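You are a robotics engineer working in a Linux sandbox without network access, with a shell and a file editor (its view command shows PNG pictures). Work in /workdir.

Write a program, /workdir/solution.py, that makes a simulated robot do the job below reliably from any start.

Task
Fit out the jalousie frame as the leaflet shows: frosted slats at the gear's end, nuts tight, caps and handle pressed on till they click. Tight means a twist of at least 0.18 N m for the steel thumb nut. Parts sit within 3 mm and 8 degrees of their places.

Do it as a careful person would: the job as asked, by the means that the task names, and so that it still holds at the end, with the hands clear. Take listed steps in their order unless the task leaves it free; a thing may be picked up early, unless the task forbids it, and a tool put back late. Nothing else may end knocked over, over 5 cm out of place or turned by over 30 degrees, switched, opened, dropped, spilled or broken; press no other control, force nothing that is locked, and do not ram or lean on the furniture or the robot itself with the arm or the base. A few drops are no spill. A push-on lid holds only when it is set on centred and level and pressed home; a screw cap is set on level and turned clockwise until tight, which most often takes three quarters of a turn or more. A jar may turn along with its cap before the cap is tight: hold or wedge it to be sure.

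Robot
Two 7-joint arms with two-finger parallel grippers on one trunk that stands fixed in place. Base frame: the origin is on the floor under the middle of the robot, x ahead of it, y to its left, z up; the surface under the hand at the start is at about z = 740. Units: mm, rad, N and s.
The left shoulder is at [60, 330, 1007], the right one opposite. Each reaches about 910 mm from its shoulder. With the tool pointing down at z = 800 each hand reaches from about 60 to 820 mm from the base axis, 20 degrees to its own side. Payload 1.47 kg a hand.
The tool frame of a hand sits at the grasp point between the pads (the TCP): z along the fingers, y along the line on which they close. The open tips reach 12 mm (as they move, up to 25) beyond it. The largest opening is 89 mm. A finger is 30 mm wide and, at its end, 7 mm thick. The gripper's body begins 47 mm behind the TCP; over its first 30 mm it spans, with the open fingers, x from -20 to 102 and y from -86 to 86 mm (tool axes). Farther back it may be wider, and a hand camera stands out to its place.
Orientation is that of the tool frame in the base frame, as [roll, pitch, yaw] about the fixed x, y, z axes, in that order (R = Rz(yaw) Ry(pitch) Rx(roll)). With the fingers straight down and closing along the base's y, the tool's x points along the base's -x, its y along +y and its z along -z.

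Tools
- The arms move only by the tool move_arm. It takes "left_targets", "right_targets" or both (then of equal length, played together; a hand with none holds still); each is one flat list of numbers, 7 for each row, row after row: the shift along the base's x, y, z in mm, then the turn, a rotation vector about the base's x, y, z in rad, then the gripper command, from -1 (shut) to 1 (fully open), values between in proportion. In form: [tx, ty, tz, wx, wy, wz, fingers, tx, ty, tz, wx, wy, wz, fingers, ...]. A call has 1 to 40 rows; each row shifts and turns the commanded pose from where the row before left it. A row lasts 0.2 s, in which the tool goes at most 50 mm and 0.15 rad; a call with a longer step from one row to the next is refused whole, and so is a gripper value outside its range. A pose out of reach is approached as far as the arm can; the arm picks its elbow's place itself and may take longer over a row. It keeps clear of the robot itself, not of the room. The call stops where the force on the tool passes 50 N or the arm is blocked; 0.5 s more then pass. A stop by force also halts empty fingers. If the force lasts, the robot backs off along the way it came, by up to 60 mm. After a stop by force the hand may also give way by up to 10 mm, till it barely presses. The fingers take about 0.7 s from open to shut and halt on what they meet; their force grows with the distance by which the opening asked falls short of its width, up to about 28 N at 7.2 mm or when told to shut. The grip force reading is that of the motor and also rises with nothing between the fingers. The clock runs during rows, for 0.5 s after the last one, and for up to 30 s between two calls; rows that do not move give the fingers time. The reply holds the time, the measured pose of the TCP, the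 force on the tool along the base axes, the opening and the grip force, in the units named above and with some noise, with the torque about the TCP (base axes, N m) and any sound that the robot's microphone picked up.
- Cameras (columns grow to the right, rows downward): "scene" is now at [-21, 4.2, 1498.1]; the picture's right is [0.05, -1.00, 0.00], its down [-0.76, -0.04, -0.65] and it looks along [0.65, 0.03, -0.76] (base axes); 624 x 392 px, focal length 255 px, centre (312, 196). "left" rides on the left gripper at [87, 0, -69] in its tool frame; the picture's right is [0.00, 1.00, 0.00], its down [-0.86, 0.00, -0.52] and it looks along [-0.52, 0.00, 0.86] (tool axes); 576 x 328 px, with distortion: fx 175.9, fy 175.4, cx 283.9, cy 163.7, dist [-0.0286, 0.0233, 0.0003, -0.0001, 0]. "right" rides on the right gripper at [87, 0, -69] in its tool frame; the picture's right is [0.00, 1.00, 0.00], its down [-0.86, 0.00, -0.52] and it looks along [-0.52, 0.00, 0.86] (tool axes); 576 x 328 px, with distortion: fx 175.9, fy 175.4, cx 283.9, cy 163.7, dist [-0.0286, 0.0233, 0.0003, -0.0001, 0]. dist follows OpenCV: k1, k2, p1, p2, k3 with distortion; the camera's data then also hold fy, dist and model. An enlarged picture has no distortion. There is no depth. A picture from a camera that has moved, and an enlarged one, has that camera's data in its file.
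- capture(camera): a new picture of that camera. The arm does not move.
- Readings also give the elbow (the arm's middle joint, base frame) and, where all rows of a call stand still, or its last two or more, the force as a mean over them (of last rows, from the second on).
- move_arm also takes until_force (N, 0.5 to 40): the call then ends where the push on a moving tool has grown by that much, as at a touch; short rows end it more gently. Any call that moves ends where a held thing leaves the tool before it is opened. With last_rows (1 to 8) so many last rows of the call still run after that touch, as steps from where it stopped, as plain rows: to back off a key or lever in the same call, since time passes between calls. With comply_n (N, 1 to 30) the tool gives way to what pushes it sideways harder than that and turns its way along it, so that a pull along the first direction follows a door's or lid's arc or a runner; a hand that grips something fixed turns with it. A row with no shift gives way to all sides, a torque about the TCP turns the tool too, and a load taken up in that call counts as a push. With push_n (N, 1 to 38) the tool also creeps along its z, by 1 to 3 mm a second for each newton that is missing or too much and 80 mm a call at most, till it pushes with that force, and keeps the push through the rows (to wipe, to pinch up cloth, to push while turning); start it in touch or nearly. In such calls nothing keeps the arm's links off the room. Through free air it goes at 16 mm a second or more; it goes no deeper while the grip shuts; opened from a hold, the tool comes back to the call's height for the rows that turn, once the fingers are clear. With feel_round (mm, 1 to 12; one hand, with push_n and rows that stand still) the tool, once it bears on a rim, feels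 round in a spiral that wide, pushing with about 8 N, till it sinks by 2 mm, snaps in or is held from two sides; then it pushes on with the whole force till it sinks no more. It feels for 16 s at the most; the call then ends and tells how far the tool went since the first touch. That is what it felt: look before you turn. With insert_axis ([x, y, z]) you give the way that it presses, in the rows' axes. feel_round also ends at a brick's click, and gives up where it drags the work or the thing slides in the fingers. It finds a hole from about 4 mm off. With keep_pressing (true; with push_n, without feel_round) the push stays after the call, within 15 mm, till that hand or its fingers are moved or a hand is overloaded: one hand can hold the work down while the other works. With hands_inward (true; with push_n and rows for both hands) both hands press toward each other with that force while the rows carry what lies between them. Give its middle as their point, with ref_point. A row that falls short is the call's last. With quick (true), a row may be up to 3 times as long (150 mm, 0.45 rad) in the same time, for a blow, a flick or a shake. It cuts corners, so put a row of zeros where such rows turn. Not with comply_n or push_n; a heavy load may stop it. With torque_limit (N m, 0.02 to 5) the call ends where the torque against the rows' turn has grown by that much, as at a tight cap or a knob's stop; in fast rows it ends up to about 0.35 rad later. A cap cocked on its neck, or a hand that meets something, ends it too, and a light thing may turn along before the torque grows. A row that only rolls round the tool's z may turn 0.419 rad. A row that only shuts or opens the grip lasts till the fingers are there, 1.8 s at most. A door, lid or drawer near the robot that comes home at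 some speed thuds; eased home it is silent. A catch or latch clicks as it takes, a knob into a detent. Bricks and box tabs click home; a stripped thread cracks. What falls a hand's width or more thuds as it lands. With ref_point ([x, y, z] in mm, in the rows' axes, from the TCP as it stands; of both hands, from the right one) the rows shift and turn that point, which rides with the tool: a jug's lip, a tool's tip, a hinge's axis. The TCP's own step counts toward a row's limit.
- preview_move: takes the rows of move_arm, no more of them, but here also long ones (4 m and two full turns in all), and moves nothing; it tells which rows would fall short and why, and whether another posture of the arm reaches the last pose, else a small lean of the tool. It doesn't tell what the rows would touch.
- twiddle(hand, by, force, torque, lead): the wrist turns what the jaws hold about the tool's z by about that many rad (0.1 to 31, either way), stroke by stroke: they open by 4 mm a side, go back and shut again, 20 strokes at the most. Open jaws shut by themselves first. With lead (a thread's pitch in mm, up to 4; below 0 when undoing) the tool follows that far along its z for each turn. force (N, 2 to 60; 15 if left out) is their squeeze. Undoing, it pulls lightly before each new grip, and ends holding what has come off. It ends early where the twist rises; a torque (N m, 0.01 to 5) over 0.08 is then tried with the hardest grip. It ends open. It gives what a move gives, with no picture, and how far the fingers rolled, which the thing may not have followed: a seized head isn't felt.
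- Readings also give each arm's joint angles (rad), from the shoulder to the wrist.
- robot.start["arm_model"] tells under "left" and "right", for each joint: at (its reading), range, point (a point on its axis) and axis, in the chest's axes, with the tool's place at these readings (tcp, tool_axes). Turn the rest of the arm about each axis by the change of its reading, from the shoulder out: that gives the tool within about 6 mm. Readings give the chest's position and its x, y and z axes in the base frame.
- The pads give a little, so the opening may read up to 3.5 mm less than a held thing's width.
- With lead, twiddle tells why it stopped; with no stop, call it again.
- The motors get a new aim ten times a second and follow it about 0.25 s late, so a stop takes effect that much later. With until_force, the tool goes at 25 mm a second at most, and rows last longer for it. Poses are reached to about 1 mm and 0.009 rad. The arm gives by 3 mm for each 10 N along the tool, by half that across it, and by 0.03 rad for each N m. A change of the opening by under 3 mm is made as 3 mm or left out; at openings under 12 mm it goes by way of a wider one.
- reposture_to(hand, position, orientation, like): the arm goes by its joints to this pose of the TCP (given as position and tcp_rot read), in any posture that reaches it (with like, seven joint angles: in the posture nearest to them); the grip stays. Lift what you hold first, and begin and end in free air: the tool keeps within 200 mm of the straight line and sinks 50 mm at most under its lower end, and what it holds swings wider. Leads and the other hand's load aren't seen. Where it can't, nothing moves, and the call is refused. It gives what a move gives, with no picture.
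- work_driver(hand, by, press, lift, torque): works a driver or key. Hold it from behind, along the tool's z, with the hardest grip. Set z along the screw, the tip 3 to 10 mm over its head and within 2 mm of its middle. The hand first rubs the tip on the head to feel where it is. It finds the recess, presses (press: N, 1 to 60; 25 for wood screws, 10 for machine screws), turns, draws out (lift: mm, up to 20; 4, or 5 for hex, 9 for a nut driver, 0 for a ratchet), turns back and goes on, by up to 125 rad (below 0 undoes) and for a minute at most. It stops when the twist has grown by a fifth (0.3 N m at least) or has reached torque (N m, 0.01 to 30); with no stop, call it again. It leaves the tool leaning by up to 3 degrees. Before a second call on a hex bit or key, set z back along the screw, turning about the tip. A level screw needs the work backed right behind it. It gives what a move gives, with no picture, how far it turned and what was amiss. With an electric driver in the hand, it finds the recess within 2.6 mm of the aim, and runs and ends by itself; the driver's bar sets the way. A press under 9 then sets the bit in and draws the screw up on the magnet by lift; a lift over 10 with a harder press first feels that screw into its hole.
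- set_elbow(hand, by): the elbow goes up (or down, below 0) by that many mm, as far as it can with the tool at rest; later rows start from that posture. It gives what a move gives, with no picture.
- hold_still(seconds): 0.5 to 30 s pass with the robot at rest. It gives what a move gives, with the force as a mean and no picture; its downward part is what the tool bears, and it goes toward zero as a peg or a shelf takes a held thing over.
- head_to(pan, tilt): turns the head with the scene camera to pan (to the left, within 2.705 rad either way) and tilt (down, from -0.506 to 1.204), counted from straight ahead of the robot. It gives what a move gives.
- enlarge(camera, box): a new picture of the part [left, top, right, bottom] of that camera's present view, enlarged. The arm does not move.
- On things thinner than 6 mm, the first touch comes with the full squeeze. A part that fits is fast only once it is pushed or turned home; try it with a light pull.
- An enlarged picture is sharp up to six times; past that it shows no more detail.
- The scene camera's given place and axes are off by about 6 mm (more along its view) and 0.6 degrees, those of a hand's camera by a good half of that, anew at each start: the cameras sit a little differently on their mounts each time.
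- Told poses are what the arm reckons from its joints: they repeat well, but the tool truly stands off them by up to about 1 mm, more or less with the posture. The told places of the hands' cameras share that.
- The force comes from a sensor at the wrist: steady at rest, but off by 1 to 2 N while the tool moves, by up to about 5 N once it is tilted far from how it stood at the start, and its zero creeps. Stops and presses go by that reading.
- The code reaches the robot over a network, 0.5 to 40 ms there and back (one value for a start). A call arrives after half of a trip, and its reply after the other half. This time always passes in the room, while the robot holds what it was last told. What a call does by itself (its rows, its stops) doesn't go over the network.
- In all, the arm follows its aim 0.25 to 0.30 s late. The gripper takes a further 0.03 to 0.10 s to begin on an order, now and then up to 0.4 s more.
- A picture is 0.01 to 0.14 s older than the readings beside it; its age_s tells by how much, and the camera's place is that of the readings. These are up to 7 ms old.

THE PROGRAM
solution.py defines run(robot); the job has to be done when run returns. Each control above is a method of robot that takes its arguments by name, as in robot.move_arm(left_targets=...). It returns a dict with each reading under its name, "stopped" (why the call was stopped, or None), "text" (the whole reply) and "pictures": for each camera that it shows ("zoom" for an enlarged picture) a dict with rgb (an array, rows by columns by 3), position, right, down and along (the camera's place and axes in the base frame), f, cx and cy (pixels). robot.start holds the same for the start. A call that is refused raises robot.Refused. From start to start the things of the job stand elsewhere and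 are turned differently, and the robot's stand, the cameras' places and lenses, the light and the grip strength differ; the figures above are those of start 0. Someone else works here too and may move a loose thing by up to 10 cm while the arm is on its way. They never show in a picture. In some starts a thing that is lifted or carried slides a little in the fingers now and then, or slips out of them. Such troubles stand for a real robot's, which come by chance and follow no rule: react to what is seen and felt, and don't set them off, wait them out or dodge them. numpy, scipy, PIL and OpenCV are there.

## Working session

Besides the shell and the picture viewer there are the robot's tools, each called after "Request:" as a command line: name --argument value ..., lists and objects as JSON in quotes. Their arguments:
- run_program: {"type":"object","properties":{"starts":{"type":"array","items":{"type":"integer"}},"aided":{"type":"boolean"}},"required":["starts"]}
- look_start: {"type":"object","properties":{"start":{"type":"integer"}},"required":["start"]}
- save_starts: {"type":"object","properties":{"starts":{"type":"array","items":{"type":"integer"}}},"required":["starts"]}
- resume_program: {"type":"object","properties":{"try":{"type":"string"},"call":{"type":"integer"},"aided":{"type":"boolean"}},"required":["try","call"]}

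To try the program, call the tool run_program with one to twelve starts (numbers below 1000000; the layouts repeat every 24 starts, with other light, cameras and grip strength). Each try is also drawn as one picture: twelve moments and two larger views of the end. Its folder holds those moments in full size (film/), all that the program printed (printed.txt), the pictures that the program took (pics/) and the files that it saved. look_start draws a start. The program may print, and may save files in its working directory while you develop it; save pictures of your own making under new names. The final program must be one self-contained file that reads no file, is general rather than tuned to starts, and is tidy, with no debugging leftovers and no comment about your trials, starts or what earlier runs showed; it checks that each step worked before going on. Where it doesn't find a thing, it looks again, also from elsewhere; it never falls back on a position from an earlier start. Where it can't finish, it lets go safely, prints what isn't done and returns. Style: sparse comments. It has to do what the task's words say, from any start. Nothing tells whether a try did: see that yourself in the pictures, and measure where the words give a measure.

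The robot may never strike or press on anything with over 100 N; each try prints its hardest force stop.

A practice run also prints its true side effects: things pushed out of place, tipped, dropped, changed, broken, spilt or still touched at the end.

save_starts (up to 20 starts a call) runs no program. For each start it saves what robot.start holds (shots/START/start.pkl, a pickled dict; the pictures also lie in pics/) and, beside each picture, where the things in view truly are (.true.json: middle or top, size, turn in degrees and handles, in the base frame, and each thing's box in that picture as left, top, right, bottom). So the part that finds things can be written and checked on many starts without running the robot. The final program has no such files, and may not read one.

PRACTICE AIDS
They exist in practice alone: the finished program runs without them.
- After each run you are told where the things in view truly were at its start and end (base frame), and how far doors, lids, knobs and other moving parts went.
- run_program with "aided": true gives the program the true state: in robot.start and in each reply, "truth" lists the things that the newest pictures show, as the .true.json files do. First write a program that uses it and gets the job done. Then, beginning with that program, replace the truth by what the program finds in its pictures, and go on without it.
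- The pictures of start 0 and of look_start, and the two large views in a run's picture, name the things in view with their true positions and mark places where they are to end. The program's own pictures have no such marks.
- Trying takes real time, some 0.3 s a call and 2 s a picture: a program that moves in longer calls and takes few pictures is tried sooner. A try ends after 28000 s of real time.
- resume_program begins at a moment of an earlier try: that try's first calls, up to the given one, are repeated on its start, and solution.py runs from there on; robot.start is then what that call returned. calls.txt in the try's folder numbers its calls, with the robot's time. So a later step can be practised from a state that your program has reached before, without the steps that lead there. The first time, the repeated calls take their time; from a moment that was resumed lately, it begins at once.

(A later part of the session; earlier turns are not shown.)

```bash
cd /workdir; ls; ls src dev; wc -l src/* dev/*.py; cat build.sh; cat src/p1_geom.py
```

```text
__pycache__
build.sh
dev
pics
runs
shots
solution.py
src
start0
dev:
bench.py
cal.py
dimfit.py
ds.py
fit_big.py
fit_frame.py
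fit_parts.py
frame_par.pkl
h_base.py
h_collect.py
h_mech.py
h_mech2.py
h_refuse.py
kin.py
lib0.py
mont.py
t_cal.py
t_close.py
t_dims.py
t_far.py
t_fr.py
t_frame0.py
t_h.py
t_ik.py
t_plan.py
t_spot.py
tri.py
truth0.json
truth1.json
truth10.json
truth11.json
truth12.json
truth13.json
truth14.json
truth15.json
truth16.json
truth17.json
truth18.json
truth19.json
truth2.json
truth3.json
truth4.json
truth5.json
truth6.json
truth7.json
truth8.json
truth9.json
vis.py

src:
p1_geom.py
p2_vision.py
p3_arm.py
p4_plan.py
p5_job.py
   307 src/p1_geom.py
   248 src/p2_vision.py
   171 src/p3_arm.py
   208 src/p4_plan.py
   386 src/p5_job.py
    33 dev/bench.py
    16 dev/cal.py
    42 dev/dimfit.py
    27 dev/ds.py
    32 dev/fit_big.py
    43 dev/fit_frame.py
    44 dev/fit_parts.py
    29 dev/h_base.py
    56 dev/h_collect.py
    17 dev/h_mech.py
    17 dev/h_mech2.py
    18 dev/h_refuse.py
    45 dev/kin.py
    63 dev/lib0.py
    17 dev/mont.py
    11 dev/t_cal.py
    27 dev/t_close.py
    43 dev/t_dims.py
    13 dev/t_far.py
     8 dev/t_fr.py
    12 dev/t_frame0.py
    11 dev/t_h.py
    10 dev/t_ik.py
    19 dev/t_plan.py
    15 dev/t_spot.py
    14 dev/tri.py
   124 dev/vis.py
  2126 total
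#!/bin/bash
cd /workdir; cat src/p[1-9]*.py "$@" > solution.py; python3 -m py_compile solution.py && wc -l solution.py
"""Fits out the jalousie frame in the leaflet's order.

Things are found by matching edge models to pictures. Grasps are chosen by
reach and clearance, and every joint is checked by depth, force or sound.
"""
import functools
import itertools

import cv2
import numpy as np
from scipy.spatial.transform import Rotation

DEG = np.pi / 180
EX, EY, EZ = np.eye(3)
TABLE = 740.0


class Trouble(Exception):
    """A step did not work."""


# Geometry. Poses are 4 x 4 matrices.

def norm(v):
    return np.linalg.norm(v, axis=-1)


def unit(v):
    return v / np.maximum(norm(v), 1e-12)[..., None]


def turn(w):
    a = np.sqrt(w[0] ** 2 + w[1] ** 2 + w[2] ** 2)
    if a < 1e-12:
        return np.eye(3)
    x, y, z = w[0] / a, w[1] / a, w[2] / a
    K = np.array([[0, -z, y], [z, 0, -x], [-y, x, 0]])
    return np.eye(3) + np.sin(a) * K + (1 - np.cos(a)) * K @ K


def rotvec(R):
    return Rotation.from_matrix(R).as_rotvec()


def angle(a, b):
    return np.arccos(np.clip(unit(a) @ unit(b), -1, 1))


def swing(a, b):
    """The shortest rotation that takes direction a to b."""
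    return turn(unit(np.cross(a, b)) * angle(a, b))


def pose(t=(0, 0, 0), R=np.eye(3)):
    X = np.eye(4)
    X[:3, :3], X[:3, 3] = R, t
    return X


def inverse(X):
    return pose(-X[:3, 3] @ X[:3, :3], X[:3, :3].T)


def moved(X, shift):
    return pose(X[:3, 3] + shift, X[:3, :3])


def into(X, P):
    return (P - X[:3, 3]) @ X[:3, :3]


def out_of(X, P):
    return P @ X[:3, :3].T + X[:3, 3]


def pointing(yaw, lean=0.0):
    """Fingers down, the camera's side toward yaw, the fingertips leaning that way."""
    return turn(yaw * EZ) @ turn(-lean * EY) @ np.diag([1.0, -1, -1])


class Shape:
    """Boxes and upright rods: their edges for matching, their bulk for hiding and clearance."""

    def __init__(self, step):
        self.step = step
        self.P, self.T = np.zeros((0, 3)), np.zeros((0, 3))
        self.boxes, self.rods, self.pillows = [], [], []
        self.skin = None

    def add(self, P, T):
        self.P, self.T = np.vstack([self.P, P]), np.vstack([self.T, np.broadcast_to(T, P.shape)])

    def spread(self, a, b):
        n = int(norm(b - a) / self.step + 0.7)
        return a + np.outer((np.arange(n) + 0.5) / max(n, 1), b - a)

    def line(self, a, b):
        a, b = np.array(a, float), np.array(b, float)
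        self.add(self.spread(a, b), unit(b - a))

    def ring(self, x, y, z, r):
        a = np.linspace(0, 2 * np.pi, max(12, int(2 * np.pi * r / self.step)), endpoint=False)
        c, s = np.cos(a), np.sin(a)
        self.add(np.c_[x + r * c, y + r * s, z + 0 * a], np.c_[-s, c, 0 * a])

    def box(self, a, b, edges='all'):
        lo, hi = np.minimum(a, b).astype(float), np.maximum(a, b).astype(float)
        self.boxes.append((lo, hi))
        for k, u, v in itertools.product(range(3), (lo, hi), (lo, hi)):
            a = lo.copy()
            a[k - 1], a[k - 2] = u[k - 1], v[k - 2]
            b = np.where(np.arange(3) == k, hi, a)
            if {'all': True, 'upper': b[2] == hi[2], 'top': a[2] == hi[2], 'none': False}[edges]:
                self.line(a, b)

    def rod(self, x, y, z0, z1, r, rims=(0, 1)):
        self.rods.append((x, y, z0, z1, r))
        for k in rims:
            self.ring(x, y, (z0, z1)[k], r)

    def pillow(self, lo, hi, r):
        lo, hi = np.array(lo, float), np.array(hi, float)
        self.pillows.append((lo + r, hi - r, r))
        self.boxes.append((lo + 0.3 * r, hi - 0.3 * r))

    def outline(self, eye):
        """Points and tangents of the edges seen from eye."""
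        P, T = [self.P], [self.T]
        for x, y, z0, z1, r in self.rods:
            e = eye[:2] - (x, y)
            c = r / max(norm(e), r)
            e = unit(e)
            for side in (-1, 1):
                q = (x, y) + r * (c * e + side * np.sqrt(1 - c * c) * np.array([-e[1], e[0]]))
                P.append(self.spread(np.r_[q, z0], np.r_[q, z1]))
                T.append(np.broadcast_to(EZ, P[-1].shape))
        for (lo, hi, r), axis, side in itertools.product(self.pillows, np.eye(3), (-1, 1)):
            n = side * unit(np.cross(axis, eye - (lo + hi) / 2))
            corner = np.where(n > 0, hi, lo)
            P.append(self.spread(np.where(axis, lo, corner), np.where(axis, hi, corner)) + r * n)
            T.append(np.broadcast_to(axis, P[-1].shape))
        P, T = np.vstack(P), np.vstack(T)
        seen = ~self.hides(P, eye)
        return P[seen], T[seen]

    def hides(self, P, eye, skin=0.12):
        d = eye - P
        d = np.where(np.abs(d) < 1e-9, 1e-9, d)
        hidden = np.zeros(len(P), bool)
        for lo, hi in self.boxes:
            a, b = (lo + skin - P) / d, (hi - skin - P) / d
            hidden |= np.maximum(np.minimum(a, b).max(1), 0) < np.minimum(np.maximum(a, b).min(1), 1)
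        A = d[:, 0] ** 2 + d[:, 1] ** 2
        for x, y, z0, z1, r in self.rods:
            u, v = P[:, 0] - x, P[:, 1] - y
            B = u * d[:, 0] + v * d[:, 1]
            w = np.sqrt(np.maximum(B * B - A * (u * u + v * v - (r - skin) ** 2), 0))
            a, b = (z0 + skin - P[:, 2]) / d[:, 2], (z1 - skin - P[:, 2]) / d[:, 2]
            enter = np.maximum(np.maximum((-B - w) / A, np.minimum(a, b)), 0)
            hidden |= enter < np.minimum(np.minimum((w - B) / A, np.maximum(a, b)), 1)
        return hidden

    def distance(self, P):
        d = np.full(len(P), 1e4)
        for lo, hi in self.boxes:
            q = np.maximum(lo - P, P - hi)
            d = np.minimum(d, norm(np.maximum(q, 0)) + np.minimum(q.max(1), 0))
        for x, y, z0, z1, r in self.rods:
            q = np.c_[np.hypot(P[:, 0] - x, P[:, 1] - y) - r, np.maximum(z0 - P[:, 2], P[:, 2] - z1)]
            d = np.minimum(d, norm(np.maximum(q, 0)) + np.minimum(q.max(1), 0))
        return d

    def bounds(self):
        return self.cloud().min(0), self.cloud().max(0)

    def cloud(self):
        """Points on the surface."""
        if self.skin is None:
            ticks = lambda a, b: np.linspace(a, b, int((b - a) / max(4, (b - a) / 32)) + 2)
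            points = []
            for lo, hi in self.boxes:
                G = np.stack(np.meshgrid(*map(ticks, lo, hi)), -1).reshape(-1, 3)
                points.append(G[((G == lo) | (G == hi)).any(1)])
            for x, y, z0, z1, r in self.rods:
                a, z = np.meshgrid(np.linspace(0, 2 * np.pi, 8 + 4 * int(r / 3), endpoint=False), ticks(z0, z1))
                points.append(np.c_[x + r * np.cos(a.ravel()), y + r * np.sin(a.ravel()), z.ravel()])
            self.skin = np.vstack(points)
        return self.skin


# Models. Fixtures have their origin on the table, parts in their middle.

ROWS = (-90, -30, 30, 90)
PIN_Y, JAMB_TOP, PLATE_TOP = 145, 40, 20
GEAR, STUD_X = np.array([-85.0, -200, 0]), 40


def frame_shape(step, pins):
    s = Shape(step)
    s.box([-139.8, -159.7, 0], [-30.2, -225, PLATE_TOP], 'upper')
    for side in (-1, 1):
        s.box([-139.8, side * 125, 0], [139.8, side * 159.7, JAMB_TOP], 'upper')
        s.box([side * 122.2, -125, 0], [side * 139.8, 125, 29.2], 'top')
        for end in (-1, 1):
            s.box([end * 139.8, side * 55.4, 0], [end * 157.7, side * 104.6, 17], 'top')
        for x in ROWS:
            s.box([x - 7, side * 104, 0], [x + 7, side * 125, 72], 'none')
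    if pins:
        s.step = 1.0
        s.ring(*GEAR[:2], PLATE_TOP, 4.5)
        tips = [(x, y, JAMB_TOP, 61.7 if abs(x) > 60 else 53) for x in ROWS for y in (-PIN_Y, PIN_Y)]
        for x, y, foot, top in tips + [(GEAR[0] + d, GEAR[1], PLATE_TOP, 40) for d in (-STUD_X, STUD_X)]:
            s.rod(x, y, foot, top - 1, 2.8, rims=())
            s.ring(x, y, top, 1.8)
    return s


def board_shape(step):
    s = Shape(step)
    s.box([-134.8, -99.8, 0], [134.8, 99.8, 8.7], 'top')
    for x in (-60, 60):
        s.box([x - 3.6, 12, 9], [x + 3.6, 90, 16], 'none')
    s.rod(105, -75, 9, 22, 9.9)
    for x, y in ((-35, -75), (-35, -25), (39, -75)):
        s.rod(x, y, 9, 21, 2.5, rims=())
    return s


def rack_shape(step):
    s = Shape(step)
    s.box([-100, -100, 0], [100, 100, 12], 'top')
    for x, u, v in itertools.product((-75, -25, 25, 75), (-1, 1), (-1, 1)):
        s.box([x + 3.7 * u, 72.4 * v, 12], [x + 16 * u, 97 * v, 42], 'top')
    return s


def leaflet_shape(step):
    s = Shape(step)
    s.box([0, -210, 0], [3, 210, 300], 'none')
    for a, b in (((-210, 0), (-210, 300)), ((210, 0), (210, 300)), ((-210, 0), (210, 0)), ((-210, 300), (210, 300))):
        s.line((0, *a), (0, *b))
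    return s


def part_shape(kind, step):
    s = Shape(step)
    if kind == 'slat':
        s.box([-2.5, -119.8, -37.5], [2.5, 119.8, 37.5])
    elif kind == 'bar':
        s.box([-106, -9, -4.5], [106, 9, 4.5])
        for x in ROWS:
            s.ring(x, 0, 4.5, 3.2)
    elif kind == 'cap':
        s.rod(0, 0, -9, 7, 7.5)
        s.rod(0, 0, 7, 9, 5.5, rims=(1,))
        s.ring(0, 0, -9, 3.8)
    elif kind == 'spindle':
        s.rod(0, 0, -26.8, -15, 3.9)
        s.rod(0, 0, -15, 6, 8.9)
        s.rod(0, 0, 6, 26.6, 3.9)
        s.rod(0, 0, -28, 28, 2.8)
    elif kind == 'housing':
        s.rod(0, 0, -13.5, 13.5, 17)
        s.ring(0, 0, 13.5, 5.3)
        s.box([-34, -10, -13.5], [34, 10, -8.3], 'none')
        for side in (-1, 1):
            s.rod(side * STUD_X, 0, -13.5, -8.3, 10.5)
            s.ring(side * STUD_X, 0, -8.3, 4.4)
            for z in (-13.5, -8.3):
                s.line([-34, side * 10, z], [34, side * 10, z])
    elif kind == 'nut':
        s.rod(0, 0, -16, 5, 7.5)
        s.rod(0, 0, 5, 16, 12.6)
        for z in (-16, 16):
            s.ring(0, 0, z, 3.5)
    elif kind == 'handle':
        s.rod(0, 0, -16, 6.3, 7.9)
        s.ring(0, 0, -16, 4.5)
        s.pillow([-23.9, -4, 2], [23.9, 4, 16], 3)
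    return s


def tip_reach(width):
    """How far the fingertips stand beyond the TCP at this opening."""
    return np.sqrt(55 ** 2 - (width / 2 - 9) ** 2) - 29.9


@functools.lru_cache(None)
def hand_shape(width):
    s, h, tip = Shape(10), width / 2, tip_reach(width)
    for side in (-1, 1):
        s.box([-15.5, side * h, tip - 40], [15.5, side * (h + 7), tip], 'none')
        s.box([-8.5, side * h, tip - 40], [8.5, side * (h + 13.5), tip - 9], 'none')
        s.box([-14, side * h, tip - 56], [14, side * (h + 22), tip - 39], 'none')
        s.box([-14, side * h, tip - 90], [14, side * min(h + 50, 86), tip - 54], 'none')
    s.box([-27, -52, -80], [30, 52, -47], 'none')
    s.box([-57, -17, -122], [-30, 17, -79], 'none')
    s.box([-39, -52, -200], [39, 52, -80], 'none')
    s.box([30, -16, -128], [112, 16, -76], 'none')
    s.box([80, -16, -80], [103, 16, -65], 'none')
    return s


KINDS = ('slat', 'bar', 'cap', 'spindle', 'housing', 'nut', 'handle')
FINE = {kind: part_shape(kind, 2.0 if kind in ('slat', 'bar') else 0.8) for kind in KINDS}
FRAME, BARE_FRAME = frame_shape(3, True), frame_shape(4, False)
BOARD, RACK, LEAFLET = board_shape(3), rack_shape(3), leaflet_shape(5)
```

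```bash
cd /workdir; cat src/p2_vision.py src/p3_arm.py
```

```text
# Vision

class Photo:
    """An enlarged picture. lens is its camera's mounting error, blockers are (shape, pose) in the way."""

    def __init__(self, picture, lens, blockers=()):
        self.rgb, self.f, self.lens, self.blockers = picture['rgb'], picture['f'], lens, list(blockers)
        self.centre = np.array([picture['cx'], picture['cy']]) - 0.5
        self.size = np.array(self.rgb.shape[1::-1])
        axes = Rotation.from_matrix(np.c_[picture['right'], picture['down'], picture['along']])
        self.told = pose(picture['position'], axes.as_matrix())
        image = cv2.GaussianBlur(tone(self.rgb), (0, 0), 1.0)
        self.slopes = np.dstack([cv2.Sobel(image, -1, 1, 0, scale=1 / 8), cv2.Sobel(image, -1, 0, 1, scale=1 / 8)])
        self.grain = max(0.25, float(np.percentile(np.sqrt((self.slopes[::3, ::3] ** 2).mean(2)), 35)))

    @property
    def camera(self):
        return self.told @ pose(self.lens[:3], turn(self.lens[3:]))

    def project(self, P):
        q = into(self.camera, P)
        return self.centre + self.f * q[..., :2] / np.maximum(q[..., 2:], 1)

    def shows(self, P, blockers=()):
        uv = self.project(P)
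        seen = ((uv > 4) & (uv < self.size - 5)).all(1)
        for shape, X in self.blockers + list(blockers):
            seen[seen] = ~shape.hides(into(X, P[seen]), into(X, self.camera[:3, 3]), skin=-0.5)
        return seen

    def colours(self, P):
        uv = np.round(self.project(P[self.shows(P)])).astype(int)
        return self.rgb[uv[:, 1], uv[:, 0]].astype(float)

    def edges(self, uv, n, reach):
        """Offset and strength of the likeliest edge along each normal."""
        steps = np.arange(-int(reach) - 2, int(reach) + 3)
        t = np.c_[n[:, 1], -n[:, 0]]
        slopes = 0
        for along in (-2, 0, 2):
            at = ((uv + along * t)[:, None] + steps[:, None] * n[:, None]).astype(np.float32)
            slopes = slopes + cv2.remap(self.slopes, at, None, cv2.INTER_LINEAR) / 3
        square = lambda d: ((slopes[..., :3] * d[:, None, :1] + slopes[..., 3:] * d[:, None, 1:]) ** 2).mean(2)
        g = np.sqrt(square(n))
        mid, floor = g[:, 1:-1], 1.5 * self.grain
        upright = (g * g / (g * g + square(t) + 1e-6))[:, 1:-1]
        strength = (mid >= g[:, :-2]) & (mid > g[:, 2:]) & (mid > floor)
        strength = strength * mid / (mid + 2 * floor) * upright ** 3
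        j = (strength * np.exp(-(steps[1:-1] / reach) ** 2)).argmax(1)
        i = np.arange(len(j))
        a, b, c = g[i, j], g[i, j + 1], g[i, j + 2]
        return steps[j + 1] + np.clip(0.5 * (a - c) / np.minimum(a - 2 * b + c, -1e-6), -0.5, 0.5), strength[i, j]

    def match(self, shape, X, reach, blockers=()):
        """For the model's visible edge points: place, pixels per mm of shift, offset, strength, pixel size."""
        C = self.camera
        P, T = shape.outline(into(X, C[:3, 3]))
        P, T = out_of(X, P), T @ X[:3, :3].T
        seen = self.shows(P, blockers) & (norm(np.cross(T, unit(P - C[:3, 3]))) > 0.3)
        P, T = P[seen], T[seen]
        if len(P) < 8:
            return None
        uv, q = self.project(P), into(C, P)
        t = unit(self.project(P + 0.01 * T) - uv)
        n = np.c_[-t[:, 1], t[:, 0]]
        pull = np.c_[n, -(n * q[:, :2]).sum(1) / q[:, 2]] * self.f / q[:, 2:] @ C[:3, :3].T
        pixel = np.median(q[:, 2]) / self.f
        return (P, pull, *self.edges(uv, n, max(reach / pixel, 2)), pixel)


def tone(rgb):
    return np.sqrt(rgb.astype(np.float32) + 8) * 24


def agreement(shape, X, photos, blockers=()):
    """How much of the model's outline lies on edges of the pictures, from 0 to 1."""
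    total, count = 0.0, 10
    for photo in photos:
        found = photo.match(shape, X, 0.6, blockers)
        if found:
            _, _, offset, strength, pixel = found
            total += (strength * np.exp(-0.5 * (offset / max(1.0, 0.45 / pixel)) ** 2)).sum()
            count += len(offset)
    return total / count


def refine(shape, X, photos, shift, twist, reaches, blockers=(), lens=None, axes=np.eye(3)):
    """Fits a pose to the pictures' edges, and with lens the camera's mounting too.

    shift and twist say how far X may be off along and about the axes, reaches how far to look.
    """
    X0, size = X, 12 + 3 * len(photos)
    spread = np.r_[np.ones(3) * shift, np.ones(3) * twist, [3.5] * 3, [0.007] * 3, [0.3] * (size - 12)]
    basis = np.eye(size)
    basis[:3, :3] = basis[3:6, 3:6] = axes
    prior = basis @ np.diag(spread ** -2.0) @ basis.T
    for reach in reaches:
        drift = np.zeros(size)
        drift[:6] = np.r_[X[:3, 3] - X0[:3, 3], rotvec(X[:3, :3] @ X0[:3, :3].T)]
        if lens is not None:
            drift[6:12] = lens
        H, g = prior.copy(), -prior @ drift
        for i, photo in enumerate(photos):
            found = photo.match(shape, X, reach, blockers)
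            if not found:
                continue
            P, pull, offset, strength, pixel = found
            J, C = np.zeros((len(P), size)), photo.camera
            J[:, :6] = np.c_[pull, np.cross(P - X[:3, 3], pull)]
            if lens is not None:
                J[:, 6:12] = -np.c_[pull @ C[:3, :3], np.cross(P - C[:3, 3], pull) @ C[:3, :3]]
            if len(photos) > 1:
                J[:, 12 + 3 * i:15 + 3 * i] = -pull
            weight = 0.15 * strength / (1 + (offset / max(0.4 * reach / pixel, 0.8)) ** 2)
            H += J.T @ (J * weight[:, None])
            g += J.T @ (weight * offset)
        step = np.linalg.solve(H, g)
        X = pose(X[:3, 3] + step[:3], turn(step[3:6]) @ X[:3, :3])
        if lens is not None:
            lens += step[6:12]
    return X


class Sheet:
    """The edge directions of some pictures from one viewpoint, laid out on a level plane."""

    def __init__(self, photos, middle, half, cell, margin):
        self.eye, self.middle, self.cell = photos[0].camera[:3, 3], np.array(middle, float), cell
        self.margin = int(margin / cell)
        nx, ny = (np.ones(2) * half / cell).astype(int) + self.margin
        self.corner = self.middle[:2] - cell * np.array([nx - self.margin, ny - self.margin])
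        P = self.middle + cell * np.stack(np.mgrid[-nx:nx + 1, -ny:ny + 1, 0:1], -1)[:, :, 0]
        self.field = np.zeros(P.shape[:2] + (2,), np.float32)
        for photo in photos:
            seen = photo.shows(P.reshape(-1, 3)).reshape(P.shape[:2])
            if not seen.any():
                continue
            pixels = photo.f * cell / norm(self.eye - self.middle)
            image = cv2.GaussianBlur(tone(photo.rgb), (0, 0), max(0.4 * pixels, 0.3))
            image = cv2.remap(image, photo.project(P).astype(np.float32), None, cv2.INTER_LINEAR,
                              borderMode=cv2.BORDER_REPLICATE)
            image = cv2.GaussianBlur(image, (0, 0), 0.6) - cv2.GaussianBlur(image, (0, 0), 3)
            a, b = cv2.Sobel(image, -1, 0, 1, scale=1 / 8), cv2.Sobel(image, -1, 1, 0, scale=1 / 8)
            m = (a * a + b * b).mean(2)
            ridge = m > 0.6 * cv2.dilate(m, np.ones((3, 3)))
            knee = 1.0 + 8 * np.percentile(m[seen], 35)
            self.field[seen] = (np.dstack([(a * a - b * b).mean(2), (2 * a * b).mean(2)])
                                * (ridge / (m + knee))[..., None])[seen]
        self.field = cv2.GaussianBlur(self.field, (0, 0), 1.0) * 1.5

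    def scores(self, shapes, R, z):
        """The match of the shapes, turned by R and with their origin at height z, at every place."""
        X, m = pose(np.r_[self.middle[:2], z], R), self.margin
        flat = lambda P: (self.eye + (P - self.eye) * (self.middle[2] - self.eye[2]) / (P[:, 2:] - self.eye[2]))[:, :2]
        stencil, length = np.zeros((2 * m + 1, 2 * m + 1, 2), np.float32), 0
        for shape, offset in shapes:
            Y = X @ offset
            P, T = shape.outline(into(Y, self.eye))
            q = flat(out_of(Y, P))
            d = (flat(out_of(Y, P + 0.01 * T)) - q) * 100
            ij = np.clip(np.round((q - self.middle[:2]) / self.cell).astype(int) + m, 0, 2 * m)
            votes = np.c_[d[:, 1] ** 2 - d[:, 0] ** 2, -2 * d[:, 0] * d[:, 1]] / (norm(d)[:, None] + 1e-6)
            np.add.at(stencil, (ij[:, 0], ij[:, 1]), votes)
            length += norm(d).sum()
        return cv2.matchTemplate(self.field, stencil / float(length), cv2.TM_CCORR)

    def search(self, shapes, attitudes, peaks=1, apart=15):
        """(score, pose) for the best places of each attitude (R, z), best first."""
        found = []
        for R, z in attitudes:
            scores = self.scores(shapes, R, z)
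            for _ in range(peaks):
                i, j = np.unravel_index(scores.argmax(), scores.shape)
                found.append((float(scores[i, j]), pose(np.r_[self.corner + self.cell * np.array([i, j]), z], R)))
                cv2.circle(scores, (int(j), int(i)), int(apart / self.cell), -1.0, -1)
        return best_first(found)


RESTING = {'cap': (0, 90, 180), 'spindle': (0, 81, 90, 102), 'nut': (0, 62, 77, 90, 180), 'housing': (0,),
           'handle': (0, 92, 112), 'bar': (0,), 'slat': (0,)}
ROUND = ('cap', 'spindle', 'nut')


def lowest(kind, X):
    return (FINE[kind].cloud() @ X[2, :3]).min() + X[2, 3]


def attitudes(kind, floor):
    """The ways a part may rest on a level surface, as (R, z)."""
    found = []
    for tilt in RESTING[kind]:
        R = turn(tilt * DEG * EX)
        span = 360 if tilt % 180 else 1 if kind in ROUND else 180
        step = {'bar': 2, 'slat': 2, 'housing': 6, 'cap': 20}.get(kind, 12)
        found += [(turn(yaw * DEG * EZ) @ R, floor - lowest(kind, pose(R=R))) for yaw in range(0, span, step)]
    return found


def hue_share(kind, X, photos):
    """The share of a part's picture that has its colour."""
    P = out_of(X, 0.8 * FINE[kind].cloud())
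    r, g, b = np.vstack([photo.colours(P) for photo in photos] + [np.full(3, np.nan)]).T + 2
    orange, brass = (g < 0.6 * r) & (b < 0.4 * r), (g >= 0.6 * r) & (b < 0.42 * r)
    brown = (g < 0.9 * r) & (b >= 0.42 * r) & (r < 150)
    return {'cap': orange, 'spindle': brass, 'housing': brown, 'handle': brown}.get(kind, ~orange & ~brass).mean()


def merit(kind, X, photos, blockers=()):
    return agreement(FINE[kind], X, photos, blockers) * min(1, 0.1 + 1.8 * hue_share(kind, X, photos))


def best_first(found):
    return sorted(found, key=lambda f: -f[0])


def distinct(found, count, apart, twist=9.0):
    """The best (score, pose) pairs that differ in place or in the direction of their axes."""
    kept = []
    for score, X in best_first(found):
        if all(norm(X[:3, 3] - Y[:3, 3]) > apart or angle(X[:3, 2], Y[:3, 2]) > twist for _, Y in kept):
            kept.append((score, X))
            if len(kept) == count:
                break
    return kept


def along_ray(X, eye, z):
    """X moved along the line of sight to height z."""
    return moved(X, (eye - X[:3, 3]) * (z - X[2, 3]) / (eye[2] - X[2, 3]))


def pinpoint(kind, photos, near, floors):
    """(merit, pose) of the part near a point, from close pictures."""
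    shape, long = FINE[kind], kind in ('bar', 'slat')
    tried = []
    for photo in photos:
        sheet = Sheet([photo], near, 26, 1.2 if long else 0.7, 130 if long else 65)
        for _, X in distinct(sheet.search([(shape, np.eye(4))], attitudes(kind, floors[0])), 4, 6, 0.3):
            for floor in floors:
                Y = along_ray(X, sheet.eye, X[2, 3] + floor - floors[0])
                Y = refine(shape, Y, photos, [4, 4, 0.5], 0.2, (4, 3, 2, 1.5, 1))
                tried.append((merit(kind, Y, photos), Y))
    X = best_first(tried)[0][1]
    free = refine(shape, X, photos, 3, 0.15, (2, 1.5, 1, 0.7, 0.7))
    X = free if lowest(kind, free) > TABLE - 1.5 else X
    return merit(kind, X, photos), X


# Arms

LENS_AT, LENS_ALONG = np.array([87.0, 0, -69]), np.array([-0.516, 0, 0.857])
FULL_REACH = 649.0


class Arm:
    def __init__(self, link, side):
        self.link, self.side, self.sign = link, side, 1 if side == 'left' else -1
        start = link.robot.start
        model, chest = start['arm_model'][side], pose(start['chest position'], np.array(start['chest axes']).T)
        self.rest, self.limits = np.array(model['at']), np.array(model['range'])
        self.pivots = out_of(chest, np.array(model['point']))
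        self.axes = unit(np.array(model['axis']) @ chest[:3, :3].T)
        self.tool = chest @ pose(model['tcp'], Rotation.from_matrix(np.array(model['tool_axes']).T).as_matrix())
        self.shoulder = self.pivots[0]
        picture = start['pictures'][side]
        self.optics = picture['f'], np.array([picture['cx'], picture['cy']]), np.array(picture['rgb'].shape[1::-1])
        self.mount = inverse(self.X) @ pose(picture['position'], np.c_[picture['right'], picture['down'], picture['along']])
        self.lens = np.zeros(6)
        self.aim, self.order = self.X, 1.0
        self.home = pose([300, self.sign * 560, 1080], pointing(self.sign * 0.7))
        self.frame = self.part = self.grasp = self.hold = None

    def read(self, name):
        return np.array(self.link.readings[f'{self.side}_{name}'], float)

    @property
    def X(self):
        return pose(self.read('position'), Rotation.from_euler('xyz', self.read('tcp_rot')).as_matrix())

    @property
    def width(self):
        return float(self.read('gripper_width'))

    @property
    def joints(self):
        return self.read('joint angles')

    def forward(self, q):
        """The tool's pose and the joints' pivots and axes."""
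        R, t, pivots, axes = np.eye(3), np.zeros(3), [], []
        for pivot, axis, change in zip(self.pivots, self.axes, q - self.rest):
            pivots.append(R @ pivot + t)
            axes.append(R @ axis)
            Q = turn(axis * change)
            t, R = t + R @ (pivot - Q @ pivot), R @ Q
        return pose(t, R) @ self.tool, np.array(pivots), np.array(axes)

    def stretch(self, X):
        """The distance from shoulder to wrist that this tool pose needs."""
        w = X[..., :3, 3] - 247 * X[..., :3, 2] - self.shoulder
        along = (w * X[..., :3, 2]).sum(-1)
        return np.hypot(np.sqrt(np.abs((w * w).sum(-1) - along ** 2)) - 76, along)

    def solve(self, X, q=None):
        """Joint angles for a tool pose, elbow up, or None."""
        if self.stretch(X) > FULL_REACH - 1:
            return None
        if q is None:
            w = X[:3, 3] - 247 * X[:3, 2] - self.shoulder
            bend = 2 * np.arccos(max(self.stretch(X), 200) / (FULL_REACH + 10))
            lift = np.arctan2(norm(w[:2]), w[2]) - bend / 2
            lean = np.arctan2(X[:2, 2] @ unit(w[:2]), -X[2, 2])
            q = np.array([np.arctan2(w[1], w[0]) * np.sign(self.axes[0][2]), lift, 0, bend, 0,
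                          np.pi - lift - bend - lean, 0])
            Y, _, axes = self.forward(q)
            x = swing(X[:3, 2], Y[:3, 2]) @ X[:3, 0]
            q[6] = np.arctan2(np.cross(Y[:3, 0], x) @ axes[6], Y[:3, 0] @ x)
        q = np.array(q)
        for _ in range(50):
            Y, pivots, axes = self.forward(q)
            error = np.r_[(X[:3, 3] - Y[:3, 3]) / 300, rotvec(X[:3, :3] @ Y[:3, :3].T)]
            J = np.c_[np.cross(axes, Y[:3, 3] - pivots) / 300, axes].T
            pseudo = J.T @ np.linalg.inv(J @ J.T + 2e-5 * np.eye(6))
            ease = -q * [0, 0, 0.3, 0, 0.1, 0, 0]
            step = pseudo @ error + ease - pseudo @ (J @ ease)
            q += step * min(1, 0.4 / np.abs(step).max())
            if np.abs(error).max() < 3e-4 and np.abs(step).max() < 0.01:
                break
        q[6] = (q[6] + np.pi) % (2 * np.pi) - np.pi
        return q if np.abs(error).max() < 2e-3 and self.slack(q) > 0.03 and q[3] > 0.4 else None

    def slack(self, q):
        return min((q - self.limits[:, 0]).min(), (self.limits[:, 1] - q).min())

    def rows(self, rows, **options):
        """Plays rows of (shift, turn) and returns why they were stopped, if they were."""
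        for first in range(0, len(rows), 40):
            part = rows[first:first + 40]
            flat = [float(x) for row in part for x in (*row, self.order)]
            stopped = self.link.call('move_arm', **{self.side + '_targets': flat}, **options)['stopped']
            for row in part:
                self.aim = pose(self.aim[:3, 3] + row[:3], turn(row[3:]) @ self.aim[:3, :3])
            miss = self.X[:3, 3] - self.aim[:3, 3]
            if stopped or set(options) - {'until_force'} or norm(miss) > 8:
                self.aim = self.X
            elif norm(miss) < 1.5:
                self.aim = moved(self.aim, 0.25 * miss)
            if stopped:
                return stopped

    def line(self, X, step=30.0, wait=0, **options):
        shift, twist = X[:3, 3] - self.aim[:3, 3], rotvec(X[:3, :3] @ self.aim[:3, :3].T)
        count = int(max(norm(shift) / step, norm(twist) / 0.12)) + 1
        return self.rows([np.r_[shift, twist] / count] * count + [np.zeros(6)] * wait, **options)

    def shift(self, by, step=30.0, **options):
        return self.line(moved(self.aim, by), step, **options)

    def open_to(self, width):
        self.order = float(np.clip(width / 44.5 - 1, -1, 1))
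        self.rows([np.zeros(6)] * 3)

    def jump(self, X, q, halvings=2):
        """Goes to X by the joints, in shorter legs if the whole way is refused."""
        angles = Rotation.from_matrix(X[:3, :3]).as_euler('xyz')
        try:
            reply = self.link.call('reposture_to', hand=self.side, position=X[:3, 3].tolist(),
                                   orientation=angles.tolist(), like=q.tolist())
        except Trouble:
            if not halvings:
                raise
            half = (self.joints + q) / 2
            return self.jump(self.forward(half)[0], half, halvings - 1) or self.jump(X, q, halvings - 1)
        self.aim = self.X if reply['stopped'] else X
        return reply['stopped']

    def photo(self, target, span):
        """An enlarged picture of a point, about span mm wide."""
        self.link.settle()
        f, centre, size = self.optics
        q = into(self.X @ self.mount, target)
        half = size / np.clip(size[0] * q[2] / f / span, 1, 6) / 2
        middle = np.clip(centre + f * q[:2] / max(q[2], 1), half, size - half)
        picture = self.link.enlarge(self.side, np.r_[middle - half, middle + half])
        return Photo(picture, self.lens, [(hand_outline(round(self.width)), self.X)])


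def hand_outline(width):
    """The part of the hand that its own camera sees."""
    s = Shape(10)
    s.boxes = hand_shape(width).boxes[:9]
    return s


class Link:
    """The robot, its newest readings and what it has heard."""

    def __init__(self, robot):
        self.robot, self.readings, self.clicks, self.still = robot, dict(robot.start), 0, False

    def call(self, name, **arguments):
        try:
            reply = getattr(self.robot, name)(**arguments)
        except self.robot.Refused as refusal:
            raise Trouble(f'{name} was refused: {refusal}')
        self.readings.update(reply)
        heard = ' '.join(line for line in reply['text'].splitlines() if line.startswith('heard'))
        self.clicks += heard.count('snap') + heard.count('click')
        self.still = name == 'hold_still'
        return reply

    def settle(self):
        if not self.still:
            self.call('hold_still', seconds=0.5)

    def enlarge(self, camera, box):
        return self.robot.enlarge(camera=camera, box=[int(round(x)) for x in box])['pictures']['zoom']
```

```bash
cd /workdir; cat src/p4_plan.py
```

```text
# Planning

class Part:
    def __init__(self, kind, X, frosted=False):
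        self.kind, self.shape, self.X, self.frosted = kind, FINE[kind], X, frosted
        self.fitted, self.seen_by = False, None

    @property
    def place(self):
        return self.X[:3, 3]

    @property
    def top(self):
        return out_of(self.X, self.shape.cloud())[:, 2].max()

    @property
    def tilt(self):
        return angle(self.X[:3, 2], EZ)


def gap(shape, X, points, limit=40.0):
    """The least distance from a shape to the points, up to a limit."""
    lo, hi = shape.bounds()
    P = into(X, points)
    P = P[((P > lo - limit) & (P < hi + limit)).all(1)]
    return min(limit, shape.distance(P).min()) if len(P) else limit


@functools.lru_cache(None)
def hand_corners(width):
    return np.array([c for box in hand_shape(width).boxes for c in itertools.product(*zip(*box))])


def headroom(T, width):
    return (T[..., 2, :3] @ hand_corners(width).T).min(-1) + T[..., 2, 3] - TABLE


def arm_gap(arm, q, points):
    """The least distance from wrist and forearm to the points and the table."""
    T, pivots, _ = arm.forward(q)
    balls = np.vstack([np.linspace(pivots[3], pivots[5], 6), T[:3, 3] - np.outer([205, 255], T[:3, 2])])
    points = points[points[:, 2] > balls[:, 2].min() - 110]
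    return min([balls[:, 2].min() - TABLE] + [norm(points - ball).min() for ball in balls if len(points)]) - 62


# Where the pads hold a part: middle, closing axis, width, depths behind the tips, cost.
GRIPS = {
    'slat': [((0, y, 26), EX, 5, (14,), abs(y) / 60) for y in range(-90, 91, 30)],
    'bar': [((x, 0, 1), EY, 18, (4,), abs(x) / 40) for x in (0, -60, 60)],
    'cap': [((0, 0, 1), EX, 15, (6, 4), 0), ((0, 0, 4), EX, 15, (4,), 0.8), ((0, 0, 0), EZ, 18, (4,), 3)],
    'spindle': [((0, 0, -2), EX, 18, (6, 4), 0), ((0, 0, 16), EX, 8, (7, 4), 1.5), ((0, 0, 0), EZ, 56, (3,), 4)],
    'housing': [((0, 0, 6), turn(yaw * DEG * EZ)[0], 34, (8, 5), 0) for yaw in range(0, 180, 15)],
    'nut': [((0, 0, 11), EX, 25, (4, 7), 0), ((0, 0, -6), EX, 15, (5,), 2), ((0, 0, 0), EZ, 32, (5,), 3)],
    'handle': [((0, 0, -2), EY, 16, (5,), 0), ((0, 0, 8.5), EX, 48, (4, 2.5), 0.3), ((0, 0, -9), EX, 16, (4,), 2),
               ((0, 0, 0), EZ, 32, (4,), 3)],
}
STEEPEST = {'slat': 55, 'bar': 30, 'cap': 75, 'spindle': 75, 'housing': 35, 'nut': 1, 'handle': 75}
USABLE_REACH = 641.0


class Grasp:
    """A way to hold a kind of part: tool is the tool's pose in the part's frame."""

    def __init__(self, tool, middle, width, cost):
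        self.tool, self.middle, self.width, self.cost = tool, middle, width, cost
        self.lean = angle(tool[:3, 2], -EZ)


class Move:
    """The tool at T with joint angles q, the fingers opening by slack."""

    def __init__(self, cost, T, q, slack):
        self.cost, self.T, self.q, self.slack = cost, T, q, slack


@functools.lru_cache(None)
def grasps(kind):
    found = []
    for middle, axis, width, depths, cost in GRIPS[kind]:
        middle, by_ends = np.array(middle, float), axis[2] > 0
        spots = [(side, depth, 0.3 * rank + (side / 10) ** 2) for rank, depth in enumerate(depths)
                 for side in (0, -7, 7)] + [(side, depths[-1], 2.5) for side in (-11, 11)]
        leans = range(-60, 61, 5) if kind in ('slat', 'bar', 'housing') else range(-175, 181, 5)
        for c, lean in itertools.product((axis, -axis)[:1 + by_ends], (0,) if by_ends and kind in ROUND else leans):
            z = turn(c * lean * DEG) @ (EY if by_ends else -EZ)
            R = np.c_[np.cross(c, z), c, z]
            for side, depth, price in spots:
                tool = pose(middle - R @ [side, 0, tip_reach(width) - depth], R)
                if gap(hand_shape(width + 6), tool, FINE[kind].cloud(), 3) > 1.5:
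                    found.append(Grasp(tool, middle, width, cost + price))
    return found


def spun(X, kind):
    """The poses in which a part looks the same as at X."""
    if kind in ROUND and abs(X[2, 2]) < 0.99:
        X = X @ pose(R=turn(np.arctan2(-X[2, 0], X[2, 1]) * EZ))
    return [X @ pose(R=turn(yaw * DEG * EZ)) for yaw in range(0, 360, 15 if kind in ROUND else 180)]


def strain(arm, T, width):
    """What reach and tilt cost for a stack of tool poses."""
    stretch = arm.stretch(T)
    cost = (np.maximum(stretch - 610, 0) / 25) ** 2 + (np.arccos(np.clip(-T[:, 2, 2], -1, 1)) / 0.9) ** 2
    possible = (stretch < USABLE_REACH) & (headroom(T, width) > 1) & (np.abs(T[:, 2, 1]) < 0.45)
    return np.where(possible, cost + 6 * np.abs(T[:, 2, 1]), np.inf)


def posture(arm, T, points):
    """Joint angles that hold the tool at T clear of everything, or None."""
    q = arm.solve(T)
    if q is not None and arm.slack(q) > 0.12 and q[3] < 2.9 and abs(q[2]) < 0.9 and arm_gap(arm, q, points) > 8:
        return q


class Planner:
    """Chooses grasps among the given obstacle points."""

    def __init__(self, points):
        self.points, self.rated = points, {}

    def rate(self, arm, T, width, slacks, own):
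        key = (arm.side, width, slacks, *np.round(T[:3].ravel() * 50))
        if key not in self.rated:
            near = self.points[norm(self.points - T[:3, 3]) < 230]
            room = lambda w: min(gap(hand_shape(w), T, near, 8), 2.5 * headroom(T, w))
            cramped = lambda room: np.inf if room < 1 else (8 - room) ** 2 / 20
            shut = room(width)
            costs = [(cramped(min(shut, room(width + s))) + 6 / s + s / 60, s) for s in slacks
                     if shut > 1 and (own is None or gap(hand_shape(width + s), T, own, 3) > 1.5)]
            cost, slack = min(costs + [(np.inf, 0)])
            q = posture(arm, T, self.points) if cost < np.inf else None
            cost += np.inf if q is None else (q[6] / 3) ** 2 + (max(q[3] - 2.6, 0) / 0.3) ** 2 + q[2] ** 2
            self.rated[key] = cost, q, slack
        return self.rated[key]

    def cheapest(self, arm, costs, T, width, slacks, budget=60.0, own=None):
        """The best Move to one of the tool poses T, or None."""
        best = None
        for i in np.argsort(costs):
            if costs[i] + 0.9 >= budget:
                break
            more, q, slack = self.rate(arm, T[i], width, slacks, own)
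            if costs[i] + more < budget:
                budget = costs[i] + more
                best = Move(budget, T[i], q, slack)
        return best

    def plan(self, arm, part, goals, steepest=180, rough=False):
        """The best (cost, grasp, pick, place) that takes the part to one of the goals (cost, pose), or None.

        A rough plan counts on the closing pads turning the part into line.
        """
        kind, own = part.kind, out_of(part.X, part.shape.cloud())
        skews = [(0, np.eye(3))]
        if kind == 'slat':
            skews += [(abs(a) / 2, turn(part.X[:3, 1] * a * DEG)) for a in (-6, -3, 3, 6)]
        elif rough:
            skews += [(abs(a) / 4, turn(a * DEG * EZ)) for a in (-24, -12, 12, 24)]
        extras, starts = map(np.array, zip(*[(c, X) for c, _ in skews for X in spun(part.X, kind)]))
        twists = np.repeat([pose(R=Q) for _, Q in skews], len(starts) // len(skews), 0)
        prices, ends = map(np.array, zip(*[(c, X) for c, G in goals for X in spun(G, kind)]))
        options = []
        for g in (g for g in grasps(kind) if g.lean < steepest * DEG + 1e-3):
            middles = starts[:, :3, :3] @ g.middle + starts[:, :3, 3]
            A = twists @ starts @ g.tool
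            A[:, :3, 3] += middles - np.einsum('nij,nj->ni', twists[:, :3, :3], middles)
            a = extras + strain(arm, A, g.width)
            if a.min() < np.inf:
                b = prices + strain(arm, ends @ g.tool, g.width)
                options.append((g.cost + a.min() + b.min(), g, a, A, b))
        best, bound, patience = None, 60.0, 60
        for floor, g, a, A, b in sorted(options, key=lambda o: o[0]):
            patience -= best is not None
            if floor + 2 > bound or not patience:
                break
            pick = self.cheapest(arm, a, A, g.width, (26, 18, 12, 7), bound - g.cost - b.min() - 0.7, own)
            place = pick and self.cheapest(arm, b, ends @ g.tool, g.width, (11, 6), bound - g.cost - pick.cost)
            if place:
                bound = g.cost + pick.cost + place.cost
                best = bound, g, pick, place
        return best


def raised(arm, T, z):
    """T lifted to height z at least, and drawn in as far as the reach asks."""
    limit = max(arm.stretch(T), 625)
    U = moved(T, max(z - T[2, 3], 0) * EZ)
    while arm.stretch(U) > limit + 0.01:
        U = moved(U, 3 * unit((arm.shoulder - U[:3, 3] + 247 * U[:3, 2]) * [1, 1, 0]))
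    return U


def free_room(arm, q, points):
    """The least distance from the arm and its load to anything."""
    T, width = arm.forward(q)[0], round(arm.width)
    room = min(gap(hand_shape(width), T, points), headroom(T, width), arm_gap(arm, q, points))
    if arm.part:
        X = T @ arm.hold
        room = min(room, gap(arm.part.shape, X, points), lowest(arm.part.kind, X) - TABLE)
    return room


def passable(arm, q0, q1, points):
    count = int(np.abs(q1 - q0).max() / 0.07) + 3
    return all(free_room(arm, q, points) > 22 for q in np.linspace(q0, q1, count))
```

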